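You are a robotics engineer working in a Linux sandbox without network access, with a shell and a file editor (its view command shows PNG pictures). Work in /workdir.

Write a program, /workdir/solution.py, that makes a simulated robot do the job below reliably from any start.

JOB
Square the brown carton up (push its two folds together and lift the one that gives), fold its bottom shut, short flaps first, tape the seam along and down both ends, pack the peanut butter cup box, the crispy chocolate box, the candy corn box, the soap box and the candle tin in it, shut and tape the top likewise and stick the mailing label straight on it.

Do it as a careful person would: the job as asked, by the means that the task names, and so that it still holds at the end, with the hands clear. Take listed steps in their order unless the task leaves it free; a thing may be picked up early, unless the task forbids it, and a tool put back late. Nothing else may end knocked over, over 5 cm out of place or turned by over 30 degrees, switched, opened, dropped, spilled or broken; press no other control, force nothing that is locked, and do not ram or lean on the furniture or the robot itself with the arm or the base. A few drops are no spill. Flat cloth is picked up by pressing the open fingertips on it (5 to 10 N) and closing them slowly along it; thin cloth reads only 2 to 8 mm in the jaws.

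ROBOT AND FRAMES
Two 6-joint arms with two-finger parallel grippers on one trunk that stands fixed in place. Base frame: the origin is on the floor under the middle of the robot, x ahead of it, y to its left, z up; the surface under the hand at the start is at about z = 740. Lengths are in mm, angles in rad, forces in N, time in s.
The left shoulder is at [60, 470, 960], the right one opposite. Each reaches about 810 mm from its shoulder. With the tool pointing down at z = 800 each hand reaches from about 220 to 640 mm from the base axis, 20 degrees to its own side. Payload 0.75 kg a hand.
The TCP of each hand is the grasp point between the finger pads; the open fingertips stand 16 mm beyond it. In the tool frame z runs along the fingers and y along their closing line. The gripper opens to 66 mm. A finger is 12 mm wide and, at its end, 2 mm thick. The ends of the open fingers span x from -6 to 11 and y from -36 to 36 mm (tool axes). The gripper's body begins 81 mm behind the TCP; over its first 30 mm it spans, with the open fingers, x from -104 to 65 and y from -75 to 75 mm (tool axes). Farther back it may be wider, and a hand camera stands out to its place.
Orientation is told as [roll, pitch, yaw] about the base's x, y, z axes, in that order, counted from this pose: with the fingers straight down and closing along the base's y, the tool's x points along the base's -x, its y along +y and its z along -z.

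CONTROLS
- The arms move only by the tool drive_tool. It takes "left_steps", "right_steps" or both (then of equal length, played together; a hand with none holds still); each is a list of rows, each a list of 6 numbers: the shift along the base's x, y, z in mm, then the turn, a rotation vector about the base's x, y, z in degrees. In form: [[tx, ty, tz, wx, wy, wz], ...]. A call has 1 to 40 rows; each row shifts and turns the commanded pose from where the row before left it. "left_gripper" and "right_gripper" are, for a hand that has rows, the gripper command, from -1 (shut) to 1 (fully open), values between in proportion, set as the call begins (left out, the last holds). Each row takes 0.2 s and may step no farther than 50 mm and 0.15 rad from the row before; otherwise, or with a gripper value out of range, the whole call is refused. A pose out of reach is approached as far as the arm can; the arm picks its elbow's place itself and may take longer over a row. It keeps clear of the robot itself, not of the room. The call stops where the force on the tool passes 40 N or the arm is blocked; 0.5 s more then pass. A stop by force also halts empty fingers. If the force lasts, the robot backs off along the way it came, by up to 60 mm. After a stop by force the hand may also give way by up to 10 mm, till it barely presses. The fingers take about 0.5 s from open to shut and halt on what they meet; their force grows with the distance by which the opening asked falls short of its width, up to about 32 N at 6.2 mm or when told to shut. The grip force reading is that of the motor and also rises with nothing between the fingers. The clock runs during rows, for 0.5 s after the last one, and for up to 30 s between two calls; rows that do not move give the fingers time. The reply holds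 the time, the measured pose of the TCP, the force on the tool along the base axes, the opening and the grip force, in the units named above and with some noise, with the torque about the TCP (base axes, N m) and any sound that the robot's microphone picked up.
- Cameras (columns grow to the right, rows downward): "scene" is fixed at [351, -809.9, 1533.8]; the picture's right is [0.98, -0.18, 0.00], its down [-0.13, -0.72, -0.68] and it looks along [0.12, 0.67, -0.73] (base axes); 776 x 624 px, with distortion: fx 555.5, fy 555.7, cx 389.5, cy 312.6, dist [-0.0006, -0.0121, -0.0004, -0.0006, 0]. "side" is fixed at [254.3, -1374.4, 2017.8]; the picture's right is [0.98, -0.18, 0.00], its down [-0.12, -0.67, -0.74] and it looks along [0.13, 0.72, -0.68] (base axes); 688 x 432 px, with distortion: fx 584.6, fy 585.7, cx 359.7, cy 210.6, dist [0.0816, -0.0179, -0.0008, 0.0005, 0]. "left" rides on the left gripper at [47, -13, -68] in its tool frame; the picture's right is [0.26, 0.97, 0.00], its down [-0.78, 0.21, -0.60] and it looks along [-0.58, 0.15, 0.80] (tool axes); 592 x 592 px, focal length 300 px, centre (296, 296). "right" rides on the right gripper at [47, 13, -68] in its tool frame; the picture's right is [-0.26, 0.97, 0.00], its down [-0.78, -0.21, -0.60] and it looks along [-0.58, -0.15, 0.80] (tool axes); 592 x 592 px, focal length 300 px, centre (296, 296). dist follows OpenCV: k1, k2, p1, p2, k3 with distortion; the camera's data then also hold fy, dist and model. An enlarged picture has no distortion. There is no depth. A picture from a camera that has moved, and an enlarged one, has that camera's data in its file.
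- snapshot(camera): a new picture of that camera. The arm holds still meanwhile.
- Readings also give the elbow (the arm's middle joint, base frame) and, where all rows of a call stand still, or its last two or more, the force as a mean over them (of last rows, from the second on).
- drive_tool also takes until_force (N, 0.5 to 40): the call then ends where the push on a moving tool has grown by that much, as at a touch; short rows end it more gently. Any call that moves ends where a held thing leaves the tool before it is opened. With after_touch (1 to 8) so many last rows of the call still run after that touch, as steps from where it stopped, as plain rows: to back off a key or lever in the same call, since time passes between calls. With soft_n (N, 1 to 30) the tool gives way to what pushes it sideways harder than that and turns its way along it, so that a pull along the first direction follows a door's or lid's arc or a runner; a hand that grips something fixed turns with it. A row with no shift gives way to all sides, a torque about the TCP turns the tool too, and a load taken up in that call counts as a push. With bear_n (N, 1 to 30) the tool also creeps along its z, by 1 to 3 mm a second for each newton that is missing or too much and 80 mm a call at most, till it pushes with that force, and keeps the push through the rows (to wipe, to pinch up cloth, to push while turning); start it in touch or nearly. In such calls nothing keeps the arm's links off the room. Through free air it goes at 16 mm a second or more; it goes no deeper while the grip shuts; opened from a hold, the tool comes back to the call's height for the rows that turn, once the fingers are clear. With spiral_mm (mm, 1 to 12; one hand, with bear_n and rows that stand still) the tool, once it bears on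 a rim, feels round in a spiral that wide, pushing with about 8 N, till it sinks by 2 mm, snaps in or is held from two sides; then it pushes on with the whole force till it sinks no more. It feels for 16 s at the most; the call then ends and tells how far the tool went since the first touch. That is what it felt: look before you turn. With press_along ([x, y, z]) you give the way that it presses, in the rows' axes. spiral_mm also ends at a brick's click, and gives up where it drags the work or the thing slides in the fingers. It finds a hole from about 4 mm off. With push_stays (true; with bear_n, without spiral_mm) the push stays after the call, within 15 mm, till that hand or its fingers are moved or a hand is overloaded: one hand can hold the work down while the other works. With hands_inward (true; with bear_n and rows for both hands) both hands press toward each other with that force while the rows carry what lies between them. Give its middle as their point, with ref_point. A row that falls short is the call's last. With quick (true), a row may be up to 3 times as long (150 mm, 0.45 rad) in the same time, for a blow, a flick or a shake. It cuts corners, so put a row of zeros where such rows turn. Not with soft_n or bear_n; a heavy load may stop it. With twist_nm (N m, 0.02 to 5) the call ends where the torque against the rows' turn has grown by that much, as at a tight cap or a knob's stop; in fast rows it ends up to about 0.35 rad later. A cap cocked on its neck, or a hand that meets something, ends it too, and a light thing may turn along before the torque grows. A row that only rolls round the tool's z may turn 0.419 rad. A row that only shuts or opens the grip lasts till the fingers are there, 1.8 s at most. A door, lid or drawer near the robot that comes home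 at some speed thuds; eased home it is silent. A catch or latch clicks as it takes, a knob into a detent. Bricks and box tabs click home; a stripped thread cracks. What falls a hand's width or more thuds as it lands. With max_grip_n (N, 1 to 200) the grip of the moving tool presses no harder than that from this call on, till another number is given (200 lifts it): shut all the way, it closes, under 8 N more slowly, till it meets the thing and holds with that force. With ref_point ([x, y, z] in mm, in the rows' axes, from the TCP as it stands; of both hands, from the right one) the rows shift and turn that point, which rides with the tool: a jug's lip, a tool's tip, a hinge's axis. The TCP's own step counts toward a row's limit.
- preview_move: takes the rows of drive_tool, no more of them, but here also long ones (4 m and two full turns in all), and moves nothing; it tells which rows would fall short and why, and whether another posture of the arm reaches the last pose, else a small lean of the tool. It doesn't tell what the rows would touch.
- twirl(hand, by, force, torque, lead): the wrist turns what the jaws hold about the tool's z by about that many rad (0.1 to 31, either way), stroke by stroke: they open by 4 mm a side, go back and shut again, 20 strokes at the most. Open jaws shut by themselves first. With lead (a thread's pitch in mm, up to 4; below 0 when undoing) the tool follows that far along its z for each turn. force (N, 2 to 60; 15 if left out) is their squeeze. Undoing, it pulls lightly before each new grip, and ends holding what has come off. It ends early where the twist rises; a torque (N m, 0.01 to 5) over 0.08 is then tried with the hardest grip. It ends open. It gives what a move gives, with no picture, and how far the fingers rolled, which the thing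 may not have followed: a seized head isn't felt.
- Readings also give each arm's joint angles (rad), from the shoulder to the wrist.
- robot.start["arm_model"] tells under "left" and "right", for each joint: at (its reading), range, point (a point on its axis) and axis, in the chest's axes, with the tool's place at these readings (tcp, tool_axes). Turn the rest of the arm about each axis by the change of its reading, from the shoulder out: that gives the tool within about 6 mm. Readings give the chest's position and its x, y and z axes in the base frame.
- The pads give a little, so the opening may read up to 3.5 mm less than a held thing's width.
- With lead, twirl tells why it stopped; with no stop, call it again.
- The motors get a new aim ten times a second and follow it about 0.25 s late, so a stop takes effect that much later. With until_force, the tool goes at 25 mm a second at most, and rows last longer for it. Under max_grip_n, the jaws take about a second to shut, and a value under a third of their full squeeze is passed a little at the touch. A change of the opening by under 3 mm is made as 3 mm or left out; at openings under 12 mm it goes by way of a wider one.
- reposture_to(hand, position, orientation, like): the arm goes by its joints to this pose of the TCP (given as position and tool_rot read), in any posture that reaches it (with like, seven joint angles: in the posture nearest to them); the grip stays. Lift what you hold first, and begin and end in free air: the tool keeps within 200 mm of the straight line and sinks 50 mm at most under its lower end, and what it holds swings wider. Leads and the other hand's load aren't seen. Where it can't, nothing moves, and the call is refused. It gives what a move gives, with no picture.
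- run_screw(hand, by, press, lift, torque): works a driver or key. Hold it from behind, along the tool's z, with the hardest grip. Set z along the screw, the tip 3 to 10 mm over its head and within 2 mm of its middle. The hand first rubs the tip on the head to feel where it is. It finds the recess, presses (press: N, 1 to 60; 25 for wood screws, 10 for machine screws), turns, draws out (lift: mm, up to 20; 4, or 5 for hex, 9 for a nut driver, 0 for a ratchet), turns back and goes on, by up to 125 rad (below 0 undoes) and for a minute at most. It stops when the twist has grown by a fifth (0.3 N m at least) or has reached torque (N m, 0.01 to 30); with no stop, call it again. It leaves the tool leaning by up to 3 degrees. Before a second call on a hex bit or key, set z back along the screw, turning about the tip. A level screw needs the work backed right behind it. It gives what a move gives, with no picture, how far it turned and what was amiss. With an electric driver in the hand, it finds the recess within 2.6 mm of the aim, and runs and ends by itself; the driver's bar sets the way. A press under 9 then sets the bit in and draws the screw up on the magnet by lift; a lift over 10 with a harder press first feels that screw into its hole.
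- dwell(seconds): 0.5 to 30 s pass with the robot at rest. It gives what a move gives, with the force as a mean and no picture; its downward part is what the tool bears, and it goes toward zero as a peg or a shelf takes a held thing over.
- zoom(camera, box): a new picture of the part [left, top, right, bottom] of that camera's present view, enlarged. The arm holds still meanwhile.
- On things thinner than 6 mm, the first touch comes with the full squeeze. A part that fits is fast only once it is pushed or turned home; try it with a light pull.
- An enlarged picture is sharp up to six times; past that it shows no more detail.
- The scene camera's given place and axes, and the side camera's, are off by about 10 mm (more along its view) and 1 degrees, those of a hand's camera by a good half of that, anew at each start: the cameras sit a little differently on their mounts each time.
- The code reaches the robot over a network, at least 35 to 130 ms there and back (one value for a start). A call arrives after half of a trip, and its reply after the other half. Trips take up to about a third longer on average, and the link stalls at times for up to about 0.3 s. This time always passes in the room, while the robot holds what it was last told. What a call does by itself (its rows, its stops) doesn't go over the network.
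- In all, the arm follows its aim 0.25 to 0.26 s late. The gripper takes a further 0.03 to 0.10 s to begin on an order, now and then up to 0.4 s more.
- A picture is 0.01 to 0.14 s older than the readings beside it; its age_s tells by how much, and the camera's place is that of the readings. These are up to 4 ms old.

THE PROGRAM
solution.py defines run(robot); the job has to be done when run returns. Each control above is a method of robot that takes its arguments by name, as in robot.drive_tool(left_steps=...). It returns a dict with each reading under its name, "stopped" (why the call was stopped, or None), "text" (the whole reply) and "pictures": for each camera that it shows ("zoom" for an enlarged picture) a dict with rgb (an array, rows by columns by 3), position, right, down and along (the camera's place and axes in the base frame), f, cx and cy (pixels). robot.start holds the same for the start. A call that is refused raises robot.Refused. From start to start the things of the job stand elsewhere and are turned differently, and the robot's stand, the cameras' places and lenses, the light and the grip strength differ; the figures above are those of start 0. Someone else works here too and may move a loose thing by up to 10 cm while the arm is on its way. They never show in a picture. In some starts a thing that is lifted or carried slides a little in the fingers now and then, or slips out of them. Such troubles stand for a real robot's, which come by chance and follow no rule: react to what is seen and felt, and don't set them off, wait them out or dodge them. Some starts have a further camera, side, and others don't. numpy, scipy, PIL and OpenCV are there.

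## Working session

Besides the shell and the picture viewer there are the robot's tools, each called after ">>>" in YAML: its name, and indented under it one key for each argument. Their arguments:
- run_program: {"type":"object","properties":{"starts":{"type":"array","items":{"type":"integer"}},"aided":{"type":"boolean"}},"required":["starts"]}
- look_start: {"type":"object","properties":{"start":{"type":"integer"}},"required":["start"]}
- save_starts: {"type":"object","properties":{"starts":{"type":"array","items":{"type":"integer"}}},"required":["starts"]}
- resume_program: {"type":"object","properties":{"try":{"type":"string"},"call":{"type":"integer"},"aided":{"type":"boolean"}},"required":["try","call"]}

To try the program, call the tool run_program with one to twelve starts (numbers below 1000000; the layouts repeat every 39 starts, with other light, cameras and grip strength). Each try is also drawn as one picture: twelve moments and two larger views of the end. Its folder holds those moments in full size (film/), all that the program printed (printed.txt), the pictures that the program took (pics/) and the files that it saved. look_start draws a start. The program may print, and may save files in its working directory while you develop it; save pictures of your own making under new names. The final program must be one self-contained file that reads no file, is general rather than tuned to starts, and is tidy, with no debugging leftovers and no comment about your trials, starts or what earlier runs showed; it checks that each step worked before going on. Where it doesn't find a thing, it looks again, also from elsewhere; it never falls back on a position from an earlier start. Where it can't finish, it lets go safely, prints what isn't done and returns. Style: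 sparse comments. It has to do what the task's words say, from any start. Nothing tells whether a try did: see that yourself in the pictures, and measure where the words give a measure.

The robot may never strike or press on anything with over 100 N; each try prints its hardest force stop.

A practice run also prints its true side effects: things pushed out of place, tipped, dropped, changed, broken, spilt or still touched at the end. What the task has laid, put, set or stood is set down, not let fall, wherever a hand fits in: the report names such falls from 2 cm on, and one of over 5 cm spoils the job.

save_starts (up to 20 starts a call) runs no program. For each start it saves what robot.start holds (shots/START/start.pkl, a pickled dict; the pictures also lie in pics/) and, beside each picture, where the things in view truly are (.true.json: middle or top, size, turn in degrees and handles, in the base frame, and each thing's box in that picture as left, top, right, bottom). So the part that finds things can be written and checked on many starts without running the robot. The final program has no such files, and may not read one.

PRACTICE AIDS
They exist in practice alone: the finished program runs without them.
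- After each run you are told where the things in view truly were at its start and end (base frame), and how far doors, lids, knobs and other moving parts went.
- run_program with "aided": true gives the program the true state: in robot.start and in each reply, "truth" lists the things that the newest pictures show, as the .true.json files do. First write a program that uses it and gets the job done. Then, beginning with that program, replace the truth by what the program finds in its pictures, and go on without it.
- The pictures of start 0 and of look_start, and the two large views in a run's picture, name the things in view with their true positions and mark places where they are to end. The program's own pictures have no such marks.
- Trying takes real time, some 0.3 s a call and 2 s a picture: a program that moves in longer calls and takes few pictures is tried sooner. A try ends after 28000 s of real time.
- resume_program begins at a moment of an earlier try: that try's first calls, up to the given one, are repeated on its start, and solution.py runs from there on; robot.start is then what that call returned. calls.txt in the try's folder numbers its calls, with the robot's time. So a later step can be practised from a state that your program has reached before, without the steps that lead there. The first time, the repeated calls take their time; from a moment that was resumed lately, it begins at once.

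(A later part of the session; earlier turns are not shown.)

```bash
cd /workdir; for s in 67 75; do echo == $s; grep -v "let_go\|PRINT" runs/105_start$s/log.txt | cut -c1-260; done
```

```text
== 67
-- find the things @0 t=0
  frame (-6.0, 0.8) turned 0.0 edge (194.1, -46.9) turned 0.1
-- square the carton up @27 t=57
  [37] flat [501.8 147.4  -7.2] d[-5.7 -0.1] 0 sl2  s0.38
  STOP 49 square_up stopped in row 11 (right hand): the arm was blocked (hand on something outside); the commanded pose is now the
  TEXT 54 inspect/inspect/rise stops so far: 1
  TEXT 55 inspect/inspect stops so far: 1
  TEXT 56 inspect/inspect stops so far: 1
  TEXT 57 inspect/inspect stops so far: 1
  [59] flat [515.2 120.8  -8.7] d[ 16.7 -24.7] -1 sl2  s0.42
-- square the carton up #1 @59 t=110
  TEXT 60 square_up/slide_flat/approach stops so far: 1
  TEXT 61 square_up/slide_flat/approach stops so far: 1
  TEXT 62 square_up/slide_flat/approach stops so far: 1
  TEXT 63 square_up/slide_flat/approach stops so far: 1
  TEXT 64 square_up/slide_flat/approach stops so far: 1
  TEXT 65 square_up/slide_flat stops so far: 1
  TEXT 66 square_up/slide_flat stops so far: 1
  TEXT 67 square_up/slide_flat stops so far: 1
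  TEXT 68 square_up/slide_flat/inspect/inspect/rise stops so far: 1
  TEXT 69 square_up/slide_flat/inspect/inspect stops so far: 1
  [71] flat [494.  148.   -5.3] d[ 2.5 -0.5] -2 sl2  s0.38
  TEXT 72 square_up/approach stops so far: 1
  TEXT 73 square_up/approach stops so far: 1
  TEXT 74 square_up/approach stops so far: 1
  TEXT 75 square_up/approach stops so far: 1
  TEXT 76 square_up/approach stops so far: 1
  TEXT 77 square_up stops so far: 1
  TEXT 78 square_up stops so far: 1
  TEXT 79 square_up stops so far: 1
  TEXT 80 square_up stops so far: 1
  TEXT 81 square_up stops so far: 1
  TEXT 82 square_up stops so far: 1
  STOP 83 square_up stopped in row 11 (right hand): the arm was blocked (hand on something outside); the commanded pose is now the
  TEXT 88 inspect/inspect/rise stops so far: 2
  TEXT 89 inspect/inspect stops so far: 2
  TEXT 90 inspect/inspect stops so far: 2
  TEXT 91 inspect/inspect stops so far: 2
  [93] flat [508.3 123.9  -9.7] d[ 16.5 -22.6] -4 sl2  s0.41
-- square the carton up #2 @93 t=160
  TEXT 94 square_up/slide_flat/approach stops so far: 2
  TEXT 95 square_up/slide_flat/approach stops so far: 2
  TEXT 96 square_up/slide_flat/approach stops so far: 2
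  TEXT 97 square_up/slide_flat/approach stops so far: 2
  TEXT 98 square_up/slide_flat/approach stops so far: 2
  TEXT 99 square_up/slide_flat stops so far: 2
  TEXT 100 square_up/slide_flat stops so far: 2
  TEXT 101 square_up/slide_flat stops so far: 2
  TEXT 102 square_up/slide_flat/inspect/inspect/rise stops so far: 2
  TEXT 103 square_up/slide_flat/inspect/inspect stops so far: 2
  [105] flat [507.9 143.2  -8.2] d[ 1.4 -3.6] -1 sl2  s0.40
  TEXT 106 square_up/slide_flat/approach stops so far: 2
  TEXT 107 square_up/slide_flat/approach stops so far: 2
  TEXT 108 square_up/slide_flat/approach stops so far: 2
  TEXT 109 square_up/slide_flat/approach stops so far: 2
  TEXT 110 square_up/slide_flat/approach stops so far: 2
  TEXT 111 square_up/slide_flat stops so far: 2
  TEXT 112 square_up/slide_flat stops so far: 2
  TEXT 113 square_up/slide_flat stops so far: 2
  TEXT 114 square_up/slide_flat/inspect/inspect/rise stops so far: 2
  TEXT 115 square_up/slide_flat/inspect/inspect stops so far: 2
  [117] flat [493.  144.7  -4.7] d[ 1.5 -4. ] -1 sl2  s0.38
  TEXT 118 square_up/approach stops so far: 2
  TEXT 119 square_up/approach stops so far: 2
  TEXT 120 square_up stops so far: 2
  TEXT 121 square_up stops so far: 2
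  TEXT 122 square_up stops so far: 2
  TEXT 123 square_up stops so far: 2
  TEXT 124 square_up stops so far: 2
  TEXT 125 square_up stops so far: 2
  STOP 126 square_up stopped in row 11 (right hand): the arm was blocked; the commanded pose is now the measured one
  TEXT 131 inspect/inspect/rise stops so far: 3
  TEXT 132 inspect/inspect stops so far: 3
  TEXT 133 inspect/inspect stops so far: 3
  TEXT 134 inspect/inspect stops so far: 3
  [136] flat [507.7 125.6  -9.3] d[ 16.2 -17.9] -5 sl2  s0.43
-- square the carton up #3 @136 t=226
  TEXT 137 square_up/slide_flat/approach stops so far: 3
  TEXT 138 square_up/slide_flat/approach stops so far: 3
  TEXT 139 square_up/slide_flat/approach stops so far: 3
  TEXT 140 square_up/slide_flat/approach stops so far: 3
  TEXT 141 square_up/slide_flat stops so far: 3
  TEXT 142 square_up/slide_flat stops so far: 3
  TEXT 143 square_up/slide_flat stops so far: 3
  TEXT 144 square_up/slide_flat/inspect/inspect/rise stops so far: 3
  TEXT 145 square_up/slide_flat/inspect/inspect stops so far: 3
  [147] flat [492.2 143.5  -3. ] d[ 1.2 -5.2] 0 sl2  s0.38
  TEXT 148 square_up/slide_flat/approach stops so far: 3
  TEXT 149 square_up/slide_flat/approach stops so far: 3
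  TEXT 150 square_up/slide_flat/approach stops so far: 3
  TEXT 151 square_up/slide_flat/approach stops so far: 3
  TEXT 152 square_up/slide_flat/approach stops so far: 3
  TEXT 153 square_up/slide_flat stops so far: 3
  TEXT 154 square_up/slide_flat stops so far: 3
  TEXT 155 square_up/slide_flat stops so far: 3
  TEXT 156 square_up/slide_flat/inspect/inspect/rise stops so far: 3
  TEXT 157 square_up/slide_flat/inspect/inspect stops so far: 3
  [159] flat [488.8 145.3  -3.1] d[-2.3 -3.6] 0 sl2  s0.37
  TEXT 160 square_up/approach stops so far: 3
  TEXT 161 square_up/approach stops so far: 3
  TEXT 162 square_up/approach stops so far: 3
  TEXT 163 square_up/approach stops so far: 3
  TEXT 164 square_up stops so far: 3
  TEXT 165 square_up stops so far: 3
  TEXT 166 square_up stops so far: 3
  TEXT 167 square_up stops so far: 3
  TEXT 168 square_up stops so far: 3
  TEXT 169 square_up stops so far: 3
  TEXT 174 inspect/inspect/rise stops so far: 3
  TEXT 175 inspect/inspect stops so far: 3
-- square the carton up #4 @177 t=287
  TEXT 178 square_up/slide_flat/approach stops so far: 3
  TEXT 179 square_up/slide_flat/approach stops so far: 3
  TEXT 180 square_up/slide_flat/approach stops so far: 3
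  TEXT 181 square_up/slide_flat stops so far: 3
  TEXT 182 square_up/slide_flat stops so far: 3
  TEXT 183 square_up/slide_flat stops so far: 3
  TEXT 184 square_up/slide_flat/inspect/inspect/rise stops so far: 3
  TEXT 185 square_up/slide_flat/inspect/inspect stops so far: 3
  [187] flat [505.  148.9  -8.5] d[-2.4  1.3] -1 sl2  s0.39
  TEXT 188 square_up/slide_flat/approach stops so far: 3
  TEXT 189 square_up/slide_flat/approach stops so far: 3
  TEXT 190 square_up/slide_flat/approach stops so far: 3
  TEXT 191 square_up/slide_flat/approach stops so far: 3
  TEXT 192 square_up/slide_flat/approach stops so far: 3
  TEXT 193 square_up/slide_flat stops so far: 3
  TEXT 194 square_up/slide_flat stops so far: 3
  TEXT 195 square_up/slide_flat stops so far: 3
  TEXT 196 square_up/slide_flat/inspect/inspect/rise stops so far: 3
  TEXT 197 square_up/slide_flat/inspect/inspect stops so far: 3
  [199] flat [492.4 146.2  -4.3] d[ 1.1 -2.4] -1 sl2  s0.38
  TEXT 200 square_up/approach stops so far: 3
  TEXT 201 square_up/approach stops so far: 3
  TEXT 202 square_up/approach stops so far: 3
  TEXT 203 square_up/approach stops so far: 3
  TEXT 204 square_up/approach stops so far: 3
  TEXT 205 square_up stops so far: 3
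  TEXT 206 square_up stops so far: 3
  TEXT 207 square_up stops so far: 3
  TEXT 208 square_up stops so far: 3
  TEXT 209 square_up stops so far: 3
  TEXT 210 square_up stops so far: 3
  STOP 211 square_up stopped in row 11 (right hand): the arm was blocked; the commanded pose is now the measured one
  TEXT 216 inspect/inspect/rise stops so far: 4
  TEXT 217 inspect/inspect stops so far: 4
  TEXT 218 inspect/inspect stops so far: 4
  TEXT 219 inspect/inspect stops so far: 4
  [221] flat [507.  114.3  -3.6] d[ 17.  -30.7] 1 sl2  s0.45
-- square the carton up #5 @221 t=355
  TEXT 222 square_up/slide_flat/approach stops so far: 4
  TEXT 223 square_up/slide_flat/approach stops so far: 4
  TEXT 224 square_up/slide_flat/approach stops so far: 4
  TEXT 225 square_up/slide_flat/approach stops so far: 4
  TEXT 226 square_up/slide_flat stops so far: 4
  TEXT 227 square_up/slide_flat stops so far: 4
  TEXT 228 square_up/slide_flat stops so far: 4
  TEXT 229 square_up/slide_flat/inspect/inspect/rise stops so far: 4
  TEXT 230 square_up/slide_flat/inspect/inspect stops so far: 4
  [232] flat [491.5 145.9  -4.3] d[ 0.2 -2.9] -1 sl2  s0.37
  TEXT 233 square_up/approach stops so far: 4
  TEXT 234 square_up/approach stops so far: 4
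  TEXT 235 square_up/approach stops so far: 4
  TEXT 236 square_up/approach stops so far: 4
  TEXT 237 square_up stops so far: 4
  TEXT 238 square_up stops so far: 4
  TEXT 239 square_up stops so far: 4
  TEXT 240 square_up stops so far: 4
  TEXT 241 square_up stops so far: 4
  TEXT 242 square_up stops so far: 4
  STOP 243 square_up stopped in row 11 (right hand): the arm was blocked; the commanded pose is now the measured one
  TEXT 248 inspect/inspect/rise stops so far: 5
  TEXT 249 inspect/inspect stops so far: 5
  TEXT 250 inspect/inspect stops so far: 5
  TEXT 251 inspect/inspect stops so far: 5
  [253] flat [486.2 123.7  -5.8] d[ -3.6 -22.5] -2 sl2  s0.39
-- square the carton up #6 @253 t=403
  TEXT 254 square_up/slide_flat/approach stops so far: 5
  TEXT 255 square_up/slide_flat/approach stops so far: 5
  TEXT 256 square_up/slide_flat/approach stops so far: 5
  TEXT 257 square_up/slide_flat stops so far: 5
  TEXT 258 square_up/slide_flat stops so far: 5
  TEXT 259 square_up/slide_flat stops so far: 5
  TEXT 260 square_up/slide_flat/inspect/inspect/rise stops so far: 5
  TEXT 261 square_up/slide_flat/inspect/inspect stops so far: 5
  [263] flat [491.4 141.4  -4.4] d[ 0.4 -7.5] -1 sl2  s0.38
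  TEXT 264 square_up/slide_flat/approach stops so far: 5
  TEXT 265 square_up/slide_flat/approach stops so far: 5
  TEXT 266 square_up/slide_flat/approach stops so far: 5
  TEXT 267 square_up/slide_flat/approach stops so far: 5
  TEXT 268 square_up/slide_flat/approach stops so far: 5
  TEXT 269 square_up/slide_flat stops so far: 5
  TEXT 270 square_up/slide_flat stops so far: 5
  TEXT 271 square_up/slide_flat stops so far: 5
  TEXT 272 square_up/slide_flat/inspect/inspect/rise stops so far: 5
  TEXT 273 square_up/slide_flat/inspect/inspect stops so far: 5
  [275] flat [501.8 146.4  -7.8] d[-5.2 -1. ] -0 sl2  s0.38
  TEXT 276 square_up/approach stops so far: 5
  TEXT 277 square_up/approach stops so far: 5
  TEXT 278 square_up stops so far: 5
  TEXT 279 square_up stops so far: 5
  TEXT 280 square_up stops so far: 5
  TEXT 281 square_up stops so far: 5
  TEXT 282 square_up stops so far: 5
  TEXT 283 square_up stops so far: 5
  TEXT 288 inspect/inspect/rise stops so far: 5
  TEXT 289 inspect/inspect stops so far: 5
  [291] flat [500.2 138.9  -6.7] d[-0.5 -7.6] 1 sl2  s0.38
END ['square the carton up', 'stand it bottom up', "fold the bottom's short flaps", "fold the bottom's long flaps", 'tape the bottom', 'lay the carton on its side', 'stand it upright', 'pack the peanut butter cup box', 'pack the crispy chocolate box', 'pack th
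== 75
-- find the things @0 t=0
  frame (7.3, 1.3) turned -0.2 edge (207.2, 105.6) turned -0.2
-- square the carton up @27 t=56
  [37] flat [488.9 143.1  -4.6] d[-5.  -0.9] -1 sl2  s0.36
  STOP 59 square_up stopped in row 11 (right hand): the arm was blocked; the commanded pose is now the measured one
  TEXT 64 inspect/inspect/rise stops so far: 1
  TEXT 65 inspect/inspect stops so far: 1
  TEXT 66 inspect/inspect stops so far: 1
  TEXT 67 inspect/inspect stops so far: 1
  [69] flat [502.5 110.5  -9.3] d[ 11.7 -30.3] -4 sl2  s0.32
-- square the carton up #1 @69 t=124
  TEXT 70 square_up/slide_flat/approach stops so far: 1
  TEXT 71 square_up/slide_flat/approach stops so far: 1
  TEXT 72 square_up/slide_flat/approach stops so far: 1
  TEXT 73 square_up/slide_flat/approach stops so far: 1
  TEXT 74 square_up/slide_flat/approach stops so far: 1
  TEXT 75 square_up/slide_flat stops so far: 1
  TEXT 76 square_up/slide_flat stops so far: 1
  TEXT 77 square_up/slide_flat stops so far: 1
  TEXT 78 square_up/slide_flat/inspect/inspect/rise stops so far: 1
  TEXT 79 square_up/slide_flat/inspect/inspect stops so far: 1
  [81] flat [496.2 141.9  -4.2] d[ 1.9 -1.5] -0 sl2  s0.35
  TEXT 82 square_up/approach stops so far: 1
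  TEXT 83 square_up/approach stops so far: 1
  TEXT 84 square_up/approach stops so far: 1
  TEXT 85 square_up/approach stops so far: 1
  TEXT 86 square_up/approach stops so far: 1
  TEXT 87 square_up stops so far: 1
  TEXT 88 square_up stops so far: 1
  TEXT 89 square_up stops so far: 1
  TEXT 90 square_up stops so far: 1
  TEXT 91 square_up stops so far: 1
  TEXT 92 square_up stops so far: 1
  STOP 93 square_up stopped in row 11 (right hand): the arm was blocked (hand on something outside); the commanded pose is now the
  TEXT 98 inspect/inspect/rise stops so far: 2
  TEXT 99 inspect/inspect stops so far: 2
  TEXT 100 inspect/inspect stops so far: 2
  TEXT 101 inspect/inspect stops so far: 2
  [103] flat [506.5 111.3  -8.6] d[ 12.5 -29.7] -4 sl2  s0.34
-- square the carton up #2 @103 t=174
  TEXT 104 square_up/slide_flat/approach stops so far: 2
  TEXT 105 square_up/slide_flat/approach stops so far: 2
  TEXT 106 square_up/slide_flat/approach stops so far: 2
  TEXT 107 square_up/slide_flat/approach stops so far: 2
  TEXT 108 square_up/slide_flat stops so far: 2
  TEXT 109 square_up/slide_flat stops so far: 2
  TEXT 110 square_up/slide_flat stops so far: 2
  TEXT 111 square_up/slide_flat/inspect/inspect/rise stops so far: 2
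  TEXT 112 square_up/slide_flat/inspect/inspect stops so far: 2
  [114] flat [494.6 141.4  -3.3] d[ 0.1 -2.1] 1 sl2  s0.37
  TEXT 115 square_up/approach stops so far: 2
  TEXT 116 square_up/approach stops so far: 2
  TEXT 117 square_up/approach stops so far: 2
  TEXT 118 square_up/approach stops so far: 2
  TEXT 119 square_up stops so far: 2
  TEXT 120 square_up stops so far: 2
  TEXT 121 square_up stops so far: 2
  TEXT 122 square_up stops so far: 2
  TEXT 123 square_up stops so far: 2
  TEXT 124 square_up stops so far: 2
  TEXT 125 square_up stops so far: 2
  TEXT 126 square_up stops so far: 2
  TEXT 127 square_up stops so far: 2
  TEXT 132 inspect/inspect/rise stops so far: 2
  TEXT 133 inspect/inspect stops so far: 2
-- square the carton up #3 @135 t=226
  TEXT 136 square_up/approach stops so far: 2
  TEXT 137 square_up/approach stops so far: 2
  TEXT 138 square_up/approach stops so far: 2
  TEXT 139 square_up stops so far: 2
  TEXT 140 square_up stops so far: 2
  TEXT 141 square_up stops so far: 2
  TEXT 142 square_up stops so far: 2
  TEXT 143 square_up stops so far: 2
  TEXT 144 square_up stops so far: 2
  TEXT 149 inspect/inspect/rise stops so far: 2
  TEXT 150 inspect/inspect stops so far: 2
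  [152] flat [494.5 118.9  -1.9] d[ -0.5 -21.6] 1 sl2  s0.37
-- square the carton up #4 @152 t=250
  TEXT 153 square_up/slide_flat/approach stops so far: 2
  TEXT 154 square_up/slide_flat/approach stops so far: 2
  TEXT 155 square_up/slide_flat/approach stops so far: 2
  TEXT 156 square_up/slide_flat/approach stops so far: 2
  TEXT 157 square_up/slide_flat/approach stops so far: 2
< truncated lines 296-401 >
...ape/run_tape/approach stops so far: 3
  TEXT 275 tape/run_tape/approach stops so far: 3
  TEXT 276 tape/run_tape/approach stops so far: 3
  TEXT 277 tape/run_tape stops so far: 3
  TEXT 278 tape/run_tape/face_wall stops so far: 3
  TEXT 279 tape/run_tape/roll stops so far: 3
  TEXT 280 tape/run_tape/lay/roll stops so far: 3
  TEXT 281 tape/run_tape/lay/roll stops so far: 3
  TEXT 282 tape/run_tape/lay/roll stops so far: 3
  TEXT 283 tape/run_tape/roll stops so far: 3
  TEXT 284 tape/run_tape/roll stops so far: 3
  TEXT 285 tape/run_tape/lay/roll stops so far: 3
  TEXT 286 tape/run_tape/lay/roll stops so far: 3
  TEXT 287 tape/run_tape/lay/roll stops so far: 3
  TEXT 288 tape/run_tape/withdraw stops so far: 3
  TEXT 289 tape/run_tape/withdraw stops so far: 3
  TEXT 290 tape/run_tape/lay/roll stops so far: 3
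  TEXT 291 tape/run_tape/lay/roll stops so far: 3
  TEXT 292 tape/run_tape/lay/roll stops so far: 3
  TEXT 293 tape/run_tape/lay/roll stops so far: 3
  TEXT 294 tape/run_tape/lay/roll stops so far: 3
  TEXT 295 tape/run_tape/roll stops so far: 3
  TEXT 296 tape/run_tape/face_wall stops so far: 3
  TEXT 297 tape/run_tape/face_wall stops so far: 3
  TEXT 298 tape/run_tape/face_wall stops so far: 3
  TEXT 299 tape/run_tape/face_wall stops so far: 3
  TEXT 300 tape/run_tape/approach stops so far: 3
  TEXT 301 tape/run_tape/approach stops so far: 3
  TEXT 302 tape/run_tape stops so far: 3
  TEXT 303 tape/run_tape/roll stops so far: 3
  TEXT 304 tape/run_tape/lay/roll stops so far: 3
  TEXT 305 tape/run_tape/roll stops so far: 3
  TEXT 306 tape/run_tape/lay/roll stops so far: 3
  TEXT 307 tape/run_tape/lay/roll stops so far: 3
  TEXT 308 tape/run_tape/roll stops so far: 3
  TEXT 309 tape/return_gun stops so far: 3
  TEXT 310 tape/return_gun/withdraw stops so far: 3
  TEXT 311 tape/return_gun/withdraw stops so far: 3
  TEXT 312 tape/return_gun stops so far: 3
  TEXT 313 tape/return_gun stops so far: 3
  TEXT 314 tape/return_gun stops so far: 3
  TEXT 315 tape/return_gun stops so far: 3
  TEXT 316 tape/return_gun stops so far: 3
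  TEXT 317 tape/return_gun stops so far: 3
  TEXT 318 tape/return_gun stops so far: 3
  TEXT 319 tape/return_gun stops so far: 3
  TEXT 320 tape/return_gun stops so far: 3
  TEXT 321 tape/inspect/inspect/rise stops so far: 3
  TEXT 322 tape/inspect/inspect stops so far: 3
  [324] bott [330.3  32.2  66.4] d[-1.4 -0.6] 0 sl88 lL54 lR75 s0.42
  TEXT 325 tape stops so far: 3
  bare 0
  heard 280:r 281:r 282:r 285:r 286:r 287:r 290:rr 291:rr 292:rr 293:r 294:rr 304:r 306:r 307:r 308:S
-- lay the carton on its side @327 t=641
  TEXT 328 tip_over/twist/approach stops so far: 3
  TEXT 329 tip_over/twist/approach stops so far: 3
  TEXT 330 tip_over/twist/approach stops so far: 3
  TEXT 331 tip_over/twist/approach stops so far: 3
  TEXT 332 tip_over/twist stops so far: 3
  TEXT 333 tip_over/twist stops so far: 3
  TEXT 334 tip_over/twist stops so far: 3
  TEXT 335 tip_over/twist/inspect/inspect/rise stops so far: 3
  TEXT 336 tip_over/twist/inspect/inspect stops so far: 3
  [338] bott [396.2  30.    5.3] d[11.9  2.8] 5 sl88  s0.35
  TEXT 339 tip_over/approach stops so far: 3
  TEXT 340 tip_over/approach stops so far: 3
  TEXT 341 tip_over stops so far: 3
  TEXT 342 tip_over stops so far: 3
  TEXT 343 tip_over stops so far: 3
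  TEXT 344 tip_over stops so far: 3
  TEXT 345 tip_over/inspect/inspect/rise stops so far: 3
  TEXT 346 tip_over/inspect/inspect stops so far: 3
  [348] on i [427.2  27.7  -0.4] d[ 2.2 -0.6] -0 sl92  s0.26
-- stand it upright @348 t=695
  TEXT 349 tip_up/approach stops so far: 3
  TEXT 350 tip_up/approach stops so far: 3
  TEXT 351 tip_up/approach stops so far: 3
  TEXT 352 tip_up/approach stops so far: 3
  TEXT 353 tip_up stops so far: 3
  TEXT 354 tip_up stops so far: 3
  TEXT 355 tip_up stops so far: 3
  TEXT 356 tip_up stops so far: 3
  TEXT 357 tip_up stops so far: 3
  TEXT 358 tip_up stops so far: 3
  TEXT 359 tip_up/inspect/inspect/rise stops so far: 3
  TEXT 360 tip_up/inspect/inspect stops so far: 3
  [362] upri [378.5  31.5   0.1] d[-1.   3.1] -0 sl92  s0.43
-- pack the peanut butter cup box @362 t=729
  TEXT 363 pack/seek stops so far: 3
  [364] peanut bu moved[-13.    0.3] 0 s0.63 err[13.1 -0.8] 0.4
  TEXT 365 pack/pick stops so far: 3
  TEXT 366 pack/pick stops so far: 3
  TEXT 367 pack/pick stops so far: 3
  TEXT 368 pack/pick stops so far: 3
  [369] peanut bu moved[13.6 -0.2] 0 s0.79 
  TEXT 370 pack/pick stops so far: 3
  [371] peanut bu moved[-6.7 -0.1] 0 s0.68 err[ 6.3 -0.6] 0.4
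  TEXT 372 pack/pick stops so far: 3
  [373] peanut bu moved[6.7 0.1] 0 s0.80 
  TEXT 374 pack/pick stops so far: 3
  [375] peanut bu moved[-6.8  0.3] 0 s0.68 err[ 6.4 -0.9] 0.4
  TEXT 376 pack/pick stops so far: 3
  TEXT 377 pack/pick stops so far: 3
  TEXT 378 pack/pick stops so far: 3
  TEXT 379 pack stops so far: 3
  TEXT 380 pack stops so far: 3
  TEXT 381 pack stops so far: 3
  TEXT 382 pack stops so far: 3
  TEXT 383 pack stops so far: 3
  TEXT 384 pack stops so far: 3
  TEXT 385 pack stops so far: 3
  TEXT 386 pack stops so far: 3
  TEXT 387 pack stops so far: 3
  TEXT 389 pack stops so far: 3
  TEXT 390 pack/inspect/inspect/rise stops so far: 3
  TEXT 391 pack/inspect/inspect stops so far: 3
-- pack the crispy chocolate box @393 t=768
  TEXT 394 pack/seek stops so far: 3
  TEXT 396 pack/pick stops so far: 3
  TEXT 397 pack/pick stops so far: 3
  TEXT 398 pack/pick stops so far: 3
  TEXT 400 pack/pick stops so far: 3
  TEXT 401 pack/pick stops so far: 3
  TEXT 402 pack/pick stops so far: 3
  TEXT 403 pack stops so far: 3
  TEXT 404 pack stops so far: 3
  TEXT 405 pack stops so far: 3
  TEXT 406 pack stops so far: 3
  TEXT 407 pack stops so far: 3
  TEXT 408 pack stops so far: 3
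  TEXT 409 pack stops so far: 3
  TEXT 410 pack stops so far: 3
  TEXT 411 pack stops so far: 3
  TEXT 412 pack stops so far: 3
  TEXT 413 pack stops so far: 3
  TEXT 414 pack stops so far: 3
  TEXT 416 pack stops so far: 3
  TEXT 417 pack/inspect/inspect/rise stops so far: 3
  TEXT 418 pack/inspect/inspect stops so far: 3
  [420] upri [374.7  31.8  -0.3] d[-3.8  0.6] -0 sl92  s0.40
-- pack the candy corn box @420 t=807
  TEXT 421 pack/seek stops so far: 3
  TEXT 423 pack/pick stops so far: 3
  TEXT 424 pack/pick stops so far: 3
  TEXT 425 pack/pick stops so far: 3
  TEXT 426 pack/pick stops so far: 3
  TEXT 427 pack/pick stops so far: 3
  TEXT 428 pack/pick stops so far: 3
  TEXT 430 pack/pick stops so far: 3
  TEXT 431 pack/pick stops so far: 3
  TEXT 432 pack/pick stops so far: 3
  TEXT 433 pack stops so far: 3
  TEXT 434 pack stops so far: 3
  TEXT 435 pack stops so far: 3
  TEXT 436 pack stops so far: 3
  TEXT 437 pack stops so far: 3
  TEXT 438 pack stops so far: 3
  TEXT 439 pack stops so far: 3
  TEXT 440 pack stops so far: 3
  TEXT 441 pack stops so far: 3
  TEXT 442 pack stops so far: 3
  TEXT 444 pack stops so far: 3
  TEXT 445 pack/inspect/inspect/rise stops so far: 3
  TEXT 446 pack/inspect/inspect stops so far: 3
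-- pack the soap box @448 t=843
  TEXT 449 pack/seek stops so far: 3
  TEXT 451 pack/pick stops so far: 3
  TEXT 452 pack/pick stops so far: 3
  TEXT 453 pack/pick stops so far: 3
  TEXT 454 pack/pick stops so far: 3
  TEXT 456 pack/pick stops so far: 3
  TEXT 457 pack/pick stops so far: 3
  TEXT 458 pack/pick stops so far: 3
  TEXT 459 pack stops so far: 3
  TEXT 460 pack stops so far: 3
  TEXT 461 pack stops so far: 3
  TEXT 462 pack stops so far: 3
  TEXT 463 pack stops so far: 3
  TEXT 464 pack stops so far: 3
  TEXT 465 pack stops so far: 3
  TEXT 466 pack stops so far: 3
  TEXT 467 pack stops so far: 3
  TEXT 468 pack stops so far: 3
  TEXT 469 pack stops so far: 3
  TEXT 471 pack stops so far: 3
  TEXT 472 pack/inspect/inspect/rise stops so far: 3
  TEXT 473 pack/inspect/inspect stops so far: 3
-- pack the candle tin @475 t=883
  TEXT 476 pack/seek stops so far: 3
  TEXT 478 pack/pick stops so far: 3
  TEXT 479 pack/pick stops so far: 3
  TEXT 480 pack/pick stops so far: 3
  TEXT 482 pack/pick stops so far: 3
  TEXT 483 pack/pick stops so far: 3
  TEXT 484 pack/pick stops so far: 3
  TEXT 485 pack stops so far: 3
  TEXT 486 pack stops so far: 3
  TEXT 487 pack stops so far: 3
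  TEXT 488 pack stops so far: 3
  TEXT 489 pack stops so far: 3
  TEXT 490 pack stops so far: 3
  TEXT 491 pack stops so far: 3
  TEXT 492 pack stops so far: 3
  TEXT 493 pack stops so far: 3
  TEXT 494 pack stops so far: 3
  TEXT 495 pack stops so far: 3
  TEXT 496 pack stops so far: 3
  TEXT 498 pack stops so far: 3
  [498] candle ti moved[-6.3 -1.2] 0 s0.77 
  TEXT 499 pack/inspect/inspect/rise stops so far: 3
  TEXT 500 pack/inspect/inspect stops so far: 3
-- fold the top's short flaps @502 t=922
  TEXT 503 fold_short_flaps/approach stops so far: 3
  TEXT 504 fold_short_flaps/approach stops so far: 3
  TEXT 505 fold_short_flaps/approach stops so far: 3
  TEXT 506 fold_short_flaps/approach stops so far: 3
  TEXT 507 fold_short_flaps stops so far: 3
  TEXT 508 fold_short_flaps stops so far: 3
  TEXT 509 fold_short_flaps stops so far: 3
  TEXT 510 fold_short_flaps/inspect/inspect/rise stops so far: 3
  TEXT 511 fold_short_flaps/inspect/inspect stops so far: 3
  [513] upri [374.4  31.9  -0.9] d[-1.3 -0.1] -1 sl92 sL63 sR93 s0.38
-- fold the top's long flaps @513 t=960
  TEXT 514 fold_long_flaps_over_contents/approach stops so far: 3
  TEXT 515 fold_long_flaps_over_contents/approach stops so far: 3
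  TEXT 516 fold_long_flaps_over_contents/approach stops so far: 3
  TEXT 517 fold_long_flaps_over_contents/approach stops so far: 3
  TEXT 518 fold_long_flaps_over_contents/approach stops so far: 3
  TEXT 519 fold_long_flaps_over_contents stops so far: 3
  TEXT 520 fold_long_flaps_over_contents stops so far: 3
  TEXT 521 fold_long_flaps_over_contents stops so far: 3
  TEXT 522 fold_long_flaps_over_contents/rise stops so far: 3
  TEXT 523 fold_long_flaps_over_contents/approach stops so far: 3
  TEXT 524 fold_long_flaps_over_contents/approach stops so far: 3
  TEXT 525 fold_long_flaps_over_contents/approach stops so far: 3
  TEXT 526 fold_long_flaps_over_contents stops so far: 3
  TEXT 527 fold_long_flaps_over_contents/hold_long_flaps stops so far: 3
  TEXT 528 fold_long_flaps_over_contents/hold_long_flaps stops so far: 3
  TEXT 529 fold_long_flaps_over_contents/hold_long_flaps stops so far: 3
  TEXT 530 fold_long_flaps_over_contents/hold_long_flaps/inspect/inspect/rise stops so far: 3
  TEXT 531 fold_long_flaps_over_contents/hold_long_flaps/inspect/inspect stops so far: 3
  [533] upri [374.4  32.   -0.8] d[-0.   0.2] 0 sl92 lL54 lR52 s0.51
-- tape the top @533 t=1012
  TEXT 534 tape/twist/approach stops so far: 3
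  TEXT 535 tape/twist/approach stops so far: 3
  TEXT 536 tape/twist/approach stops so far: 3
  TEXT 537 tape/twist/approach stops so far: 3
  TEXT 538 tape/twist/approach stops so far: 3
  TEXT 539 tape/twist stops so far: 3
  TEXT 540 tape/twist stops so far: 3
  TEXT 541 tape/twist stops so far: 3
  TEXT 542 tape/twist/inspect/inspect/rise stops so far: 3
  TEXT 543 tape/twist/inspect/inspect stops so far: 3
  [545] upri [330.9  32.5  64.1] d[ 1.8 -1.7] -2 sl92  s0.45
  TEXT 546 tape/take_gun stops so far: 3
  TEXT 548 tape/take_gun stops so far: 3
  TEXT 549 tape/take_gun stops so far: 3
  TEXT 551 tape/take_gun stops so far: 3
  TEXT 552 tape/take_gun stops so far: 3
  TEXT 553 tape/take_gun stops so far: 3
  TEXT 554 tape/take_gun stops so far: 3
  TEXT 555 tape/run_tape stops so far: 3
  TEXT 556 tape/run_tape stops so far: 3
  grasp 10.2 [5.  0.  2.5]
  TEXT 559 tape/run_tape/approach stops so far: 3
  TEXT 560 tape/run_tape/approach stops so far: 3
  TEXT 561 tape/run_tape/approach stops so far: 3
  TEXT 562 tape/run_tape stops so far: 3
  TEXT 563 tape/run_tape/face_wall stops so far: 3
  TEXT 564 tape/run_tape/roll stops so far: 3
  TEXT 565 tape/run_tape/lay/roll stops so far: 3
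  TEXT 566 tape/run_tape/lay/roll stops so far: 3
  TEXT 567 tape/run_tape/lay/roll stops so far: 3
  TEXT 568 tape/run_tape/roll stops so far: 3
  TEXT 569 tape/run_tape/roll stops so far: 3
  TEXT 570 tape/run_tape/lay/roll stops so far: 3
  TEXT 571 tape/run_tape/lay/roll stops so far: 3
  TEXT 572 tape/run_tape/lay/roll stops so far: 3
  TEXT 573 tape/run_tape/withdraw stops so far: 3
  TEXT 574 tape/run_tape/withdraw stops so far: 3
  TEXT 575 tape/run_tape/lay/roll stops so far: 3
  TEXT 576 tape/run_tape/lay/roll stops so far: 3
  TEXT 577 tape/run_tape/lay/roll stops so far: 3
  TEXT 578 tape/run_tape/lay/roll stops so far: 3
  TEXT 579 tape/run_tape/lay/roll stops so far: 3
  TEXT 580 tape/run_tape/roll stops so far: 3
  TEXT 581 tape/run_tape/face_wall stops so far: 3
  TEXT 582 tape/run_tape/approach stops so far: 3
  TEXT 583 tape/run_tape/approach stops so far: 3
  TEXT 584 tape/run_tape stops so far: 3
  TEXT 585 tape/run_tape/roll stops so far: 3
  TEXT 586 tape/run_tape/lay/roll stops so far: 3
  TEXT 587 tape/run_tape/roll stops so far: 3
  TEXT 588 tape/run_tape/lay/roll stops so far: 3
  TEXT 589 tape/run_tape/lay/roll stops so far: 3
  TEXT 590 tape/run_tape/roll stops so far: 3
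  TEXT 591 tape/return_gun stops so far: 3
  TEXT 592 tape/return_gun/withdraw stops so far: 3
  TEXT 593 tape/return_gun/withdraw stops so far: 3
  TEXT 594 tape/return_gun stops so far: 3
  TEXT 595 tape/return_gun stops so far: 3
  TEXT 596 tape/return_gun stops so far: 3
  TEXT 597 tape/return_gun stops so far: 3
  TEXT 598 tape/return_gun stops so far: 3
  TEXT 599 tape/return_gun stops so far: 3
  TEXT 600 tape/return_gun stops so far: 3
  TEXT 601 tape/return_gun stops so far: 3
  TEXT 602 tape/return_gun stops so far: 3
  TEXT 603 tape/return_gun stops so far: 3
  TEXT 604 tape/inspect/inspect/rise stops so far: 3
  TEXT 605 tape/inspect/inspect stops so far: 3
  [607] upri [330.7  32.4  64.4] d[-0.2  0.2] 0 sl92 lL78 lR74 s0.37
  TEXT 608 tape stops so far: 3
  bare 0
  heard 565:r 566:r 567:r 570:r 571:r 572:r 575:rr 576:rr 577:rr 578:r 579:rr 586:r 588:r 589:r 590:S
-- stick the label on @610 t=1189
  TEXT 611 label/seek stops so far: 3
  [612] label moved[11.6 -1.2] 1 s0.69 err[11.3 -3.4] 0.4
  TEXT 613 label/approach stops so far: 3
  TEXT 614 label/approach stops so far: 3
  TEXT 615 label stops so far: 3
  TEXT 616 label stops so far: 3
  TEXT 617 label stops so far: 3
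  TEXT 618 label stops so far: 3
  TEXT 619 label stops so far: 3
  hold [ 2.2 -0.1  0. ] [ 0.   0.  -1.5]
  TEXT 622 label stops so far: 3
  TEXT 623 label stops so far: 3
  TEXT 624 label stops so far: 3
  TEXT 625 label stops so far: 3
  TEXT 626 label/pat stops so far: 3
  TEXT 627 label/pat stops so far: 3
  TEXT 628 label/pat stops so far: 3
  TEXT 629 label/pat stops so far: 3
  TEXT 630 label stops so far: 3
  TEXT 631 label stops so far: 3
  TEXT 632 label stops so far: 3
  TEXT 633 label/pat stops so far: 3
  TEXT 634 label/pat stops so far: 3
  TEXT 635 label/inspect/inspect/rise stops so far: 3
  TEXT 636 label/inspect/inspect stops so far: 3
  [638] label on  moved[-7.2  1.4] -0 s0.81 err[-1.   1.8] -0.7
END DONE @638 t=1248
```

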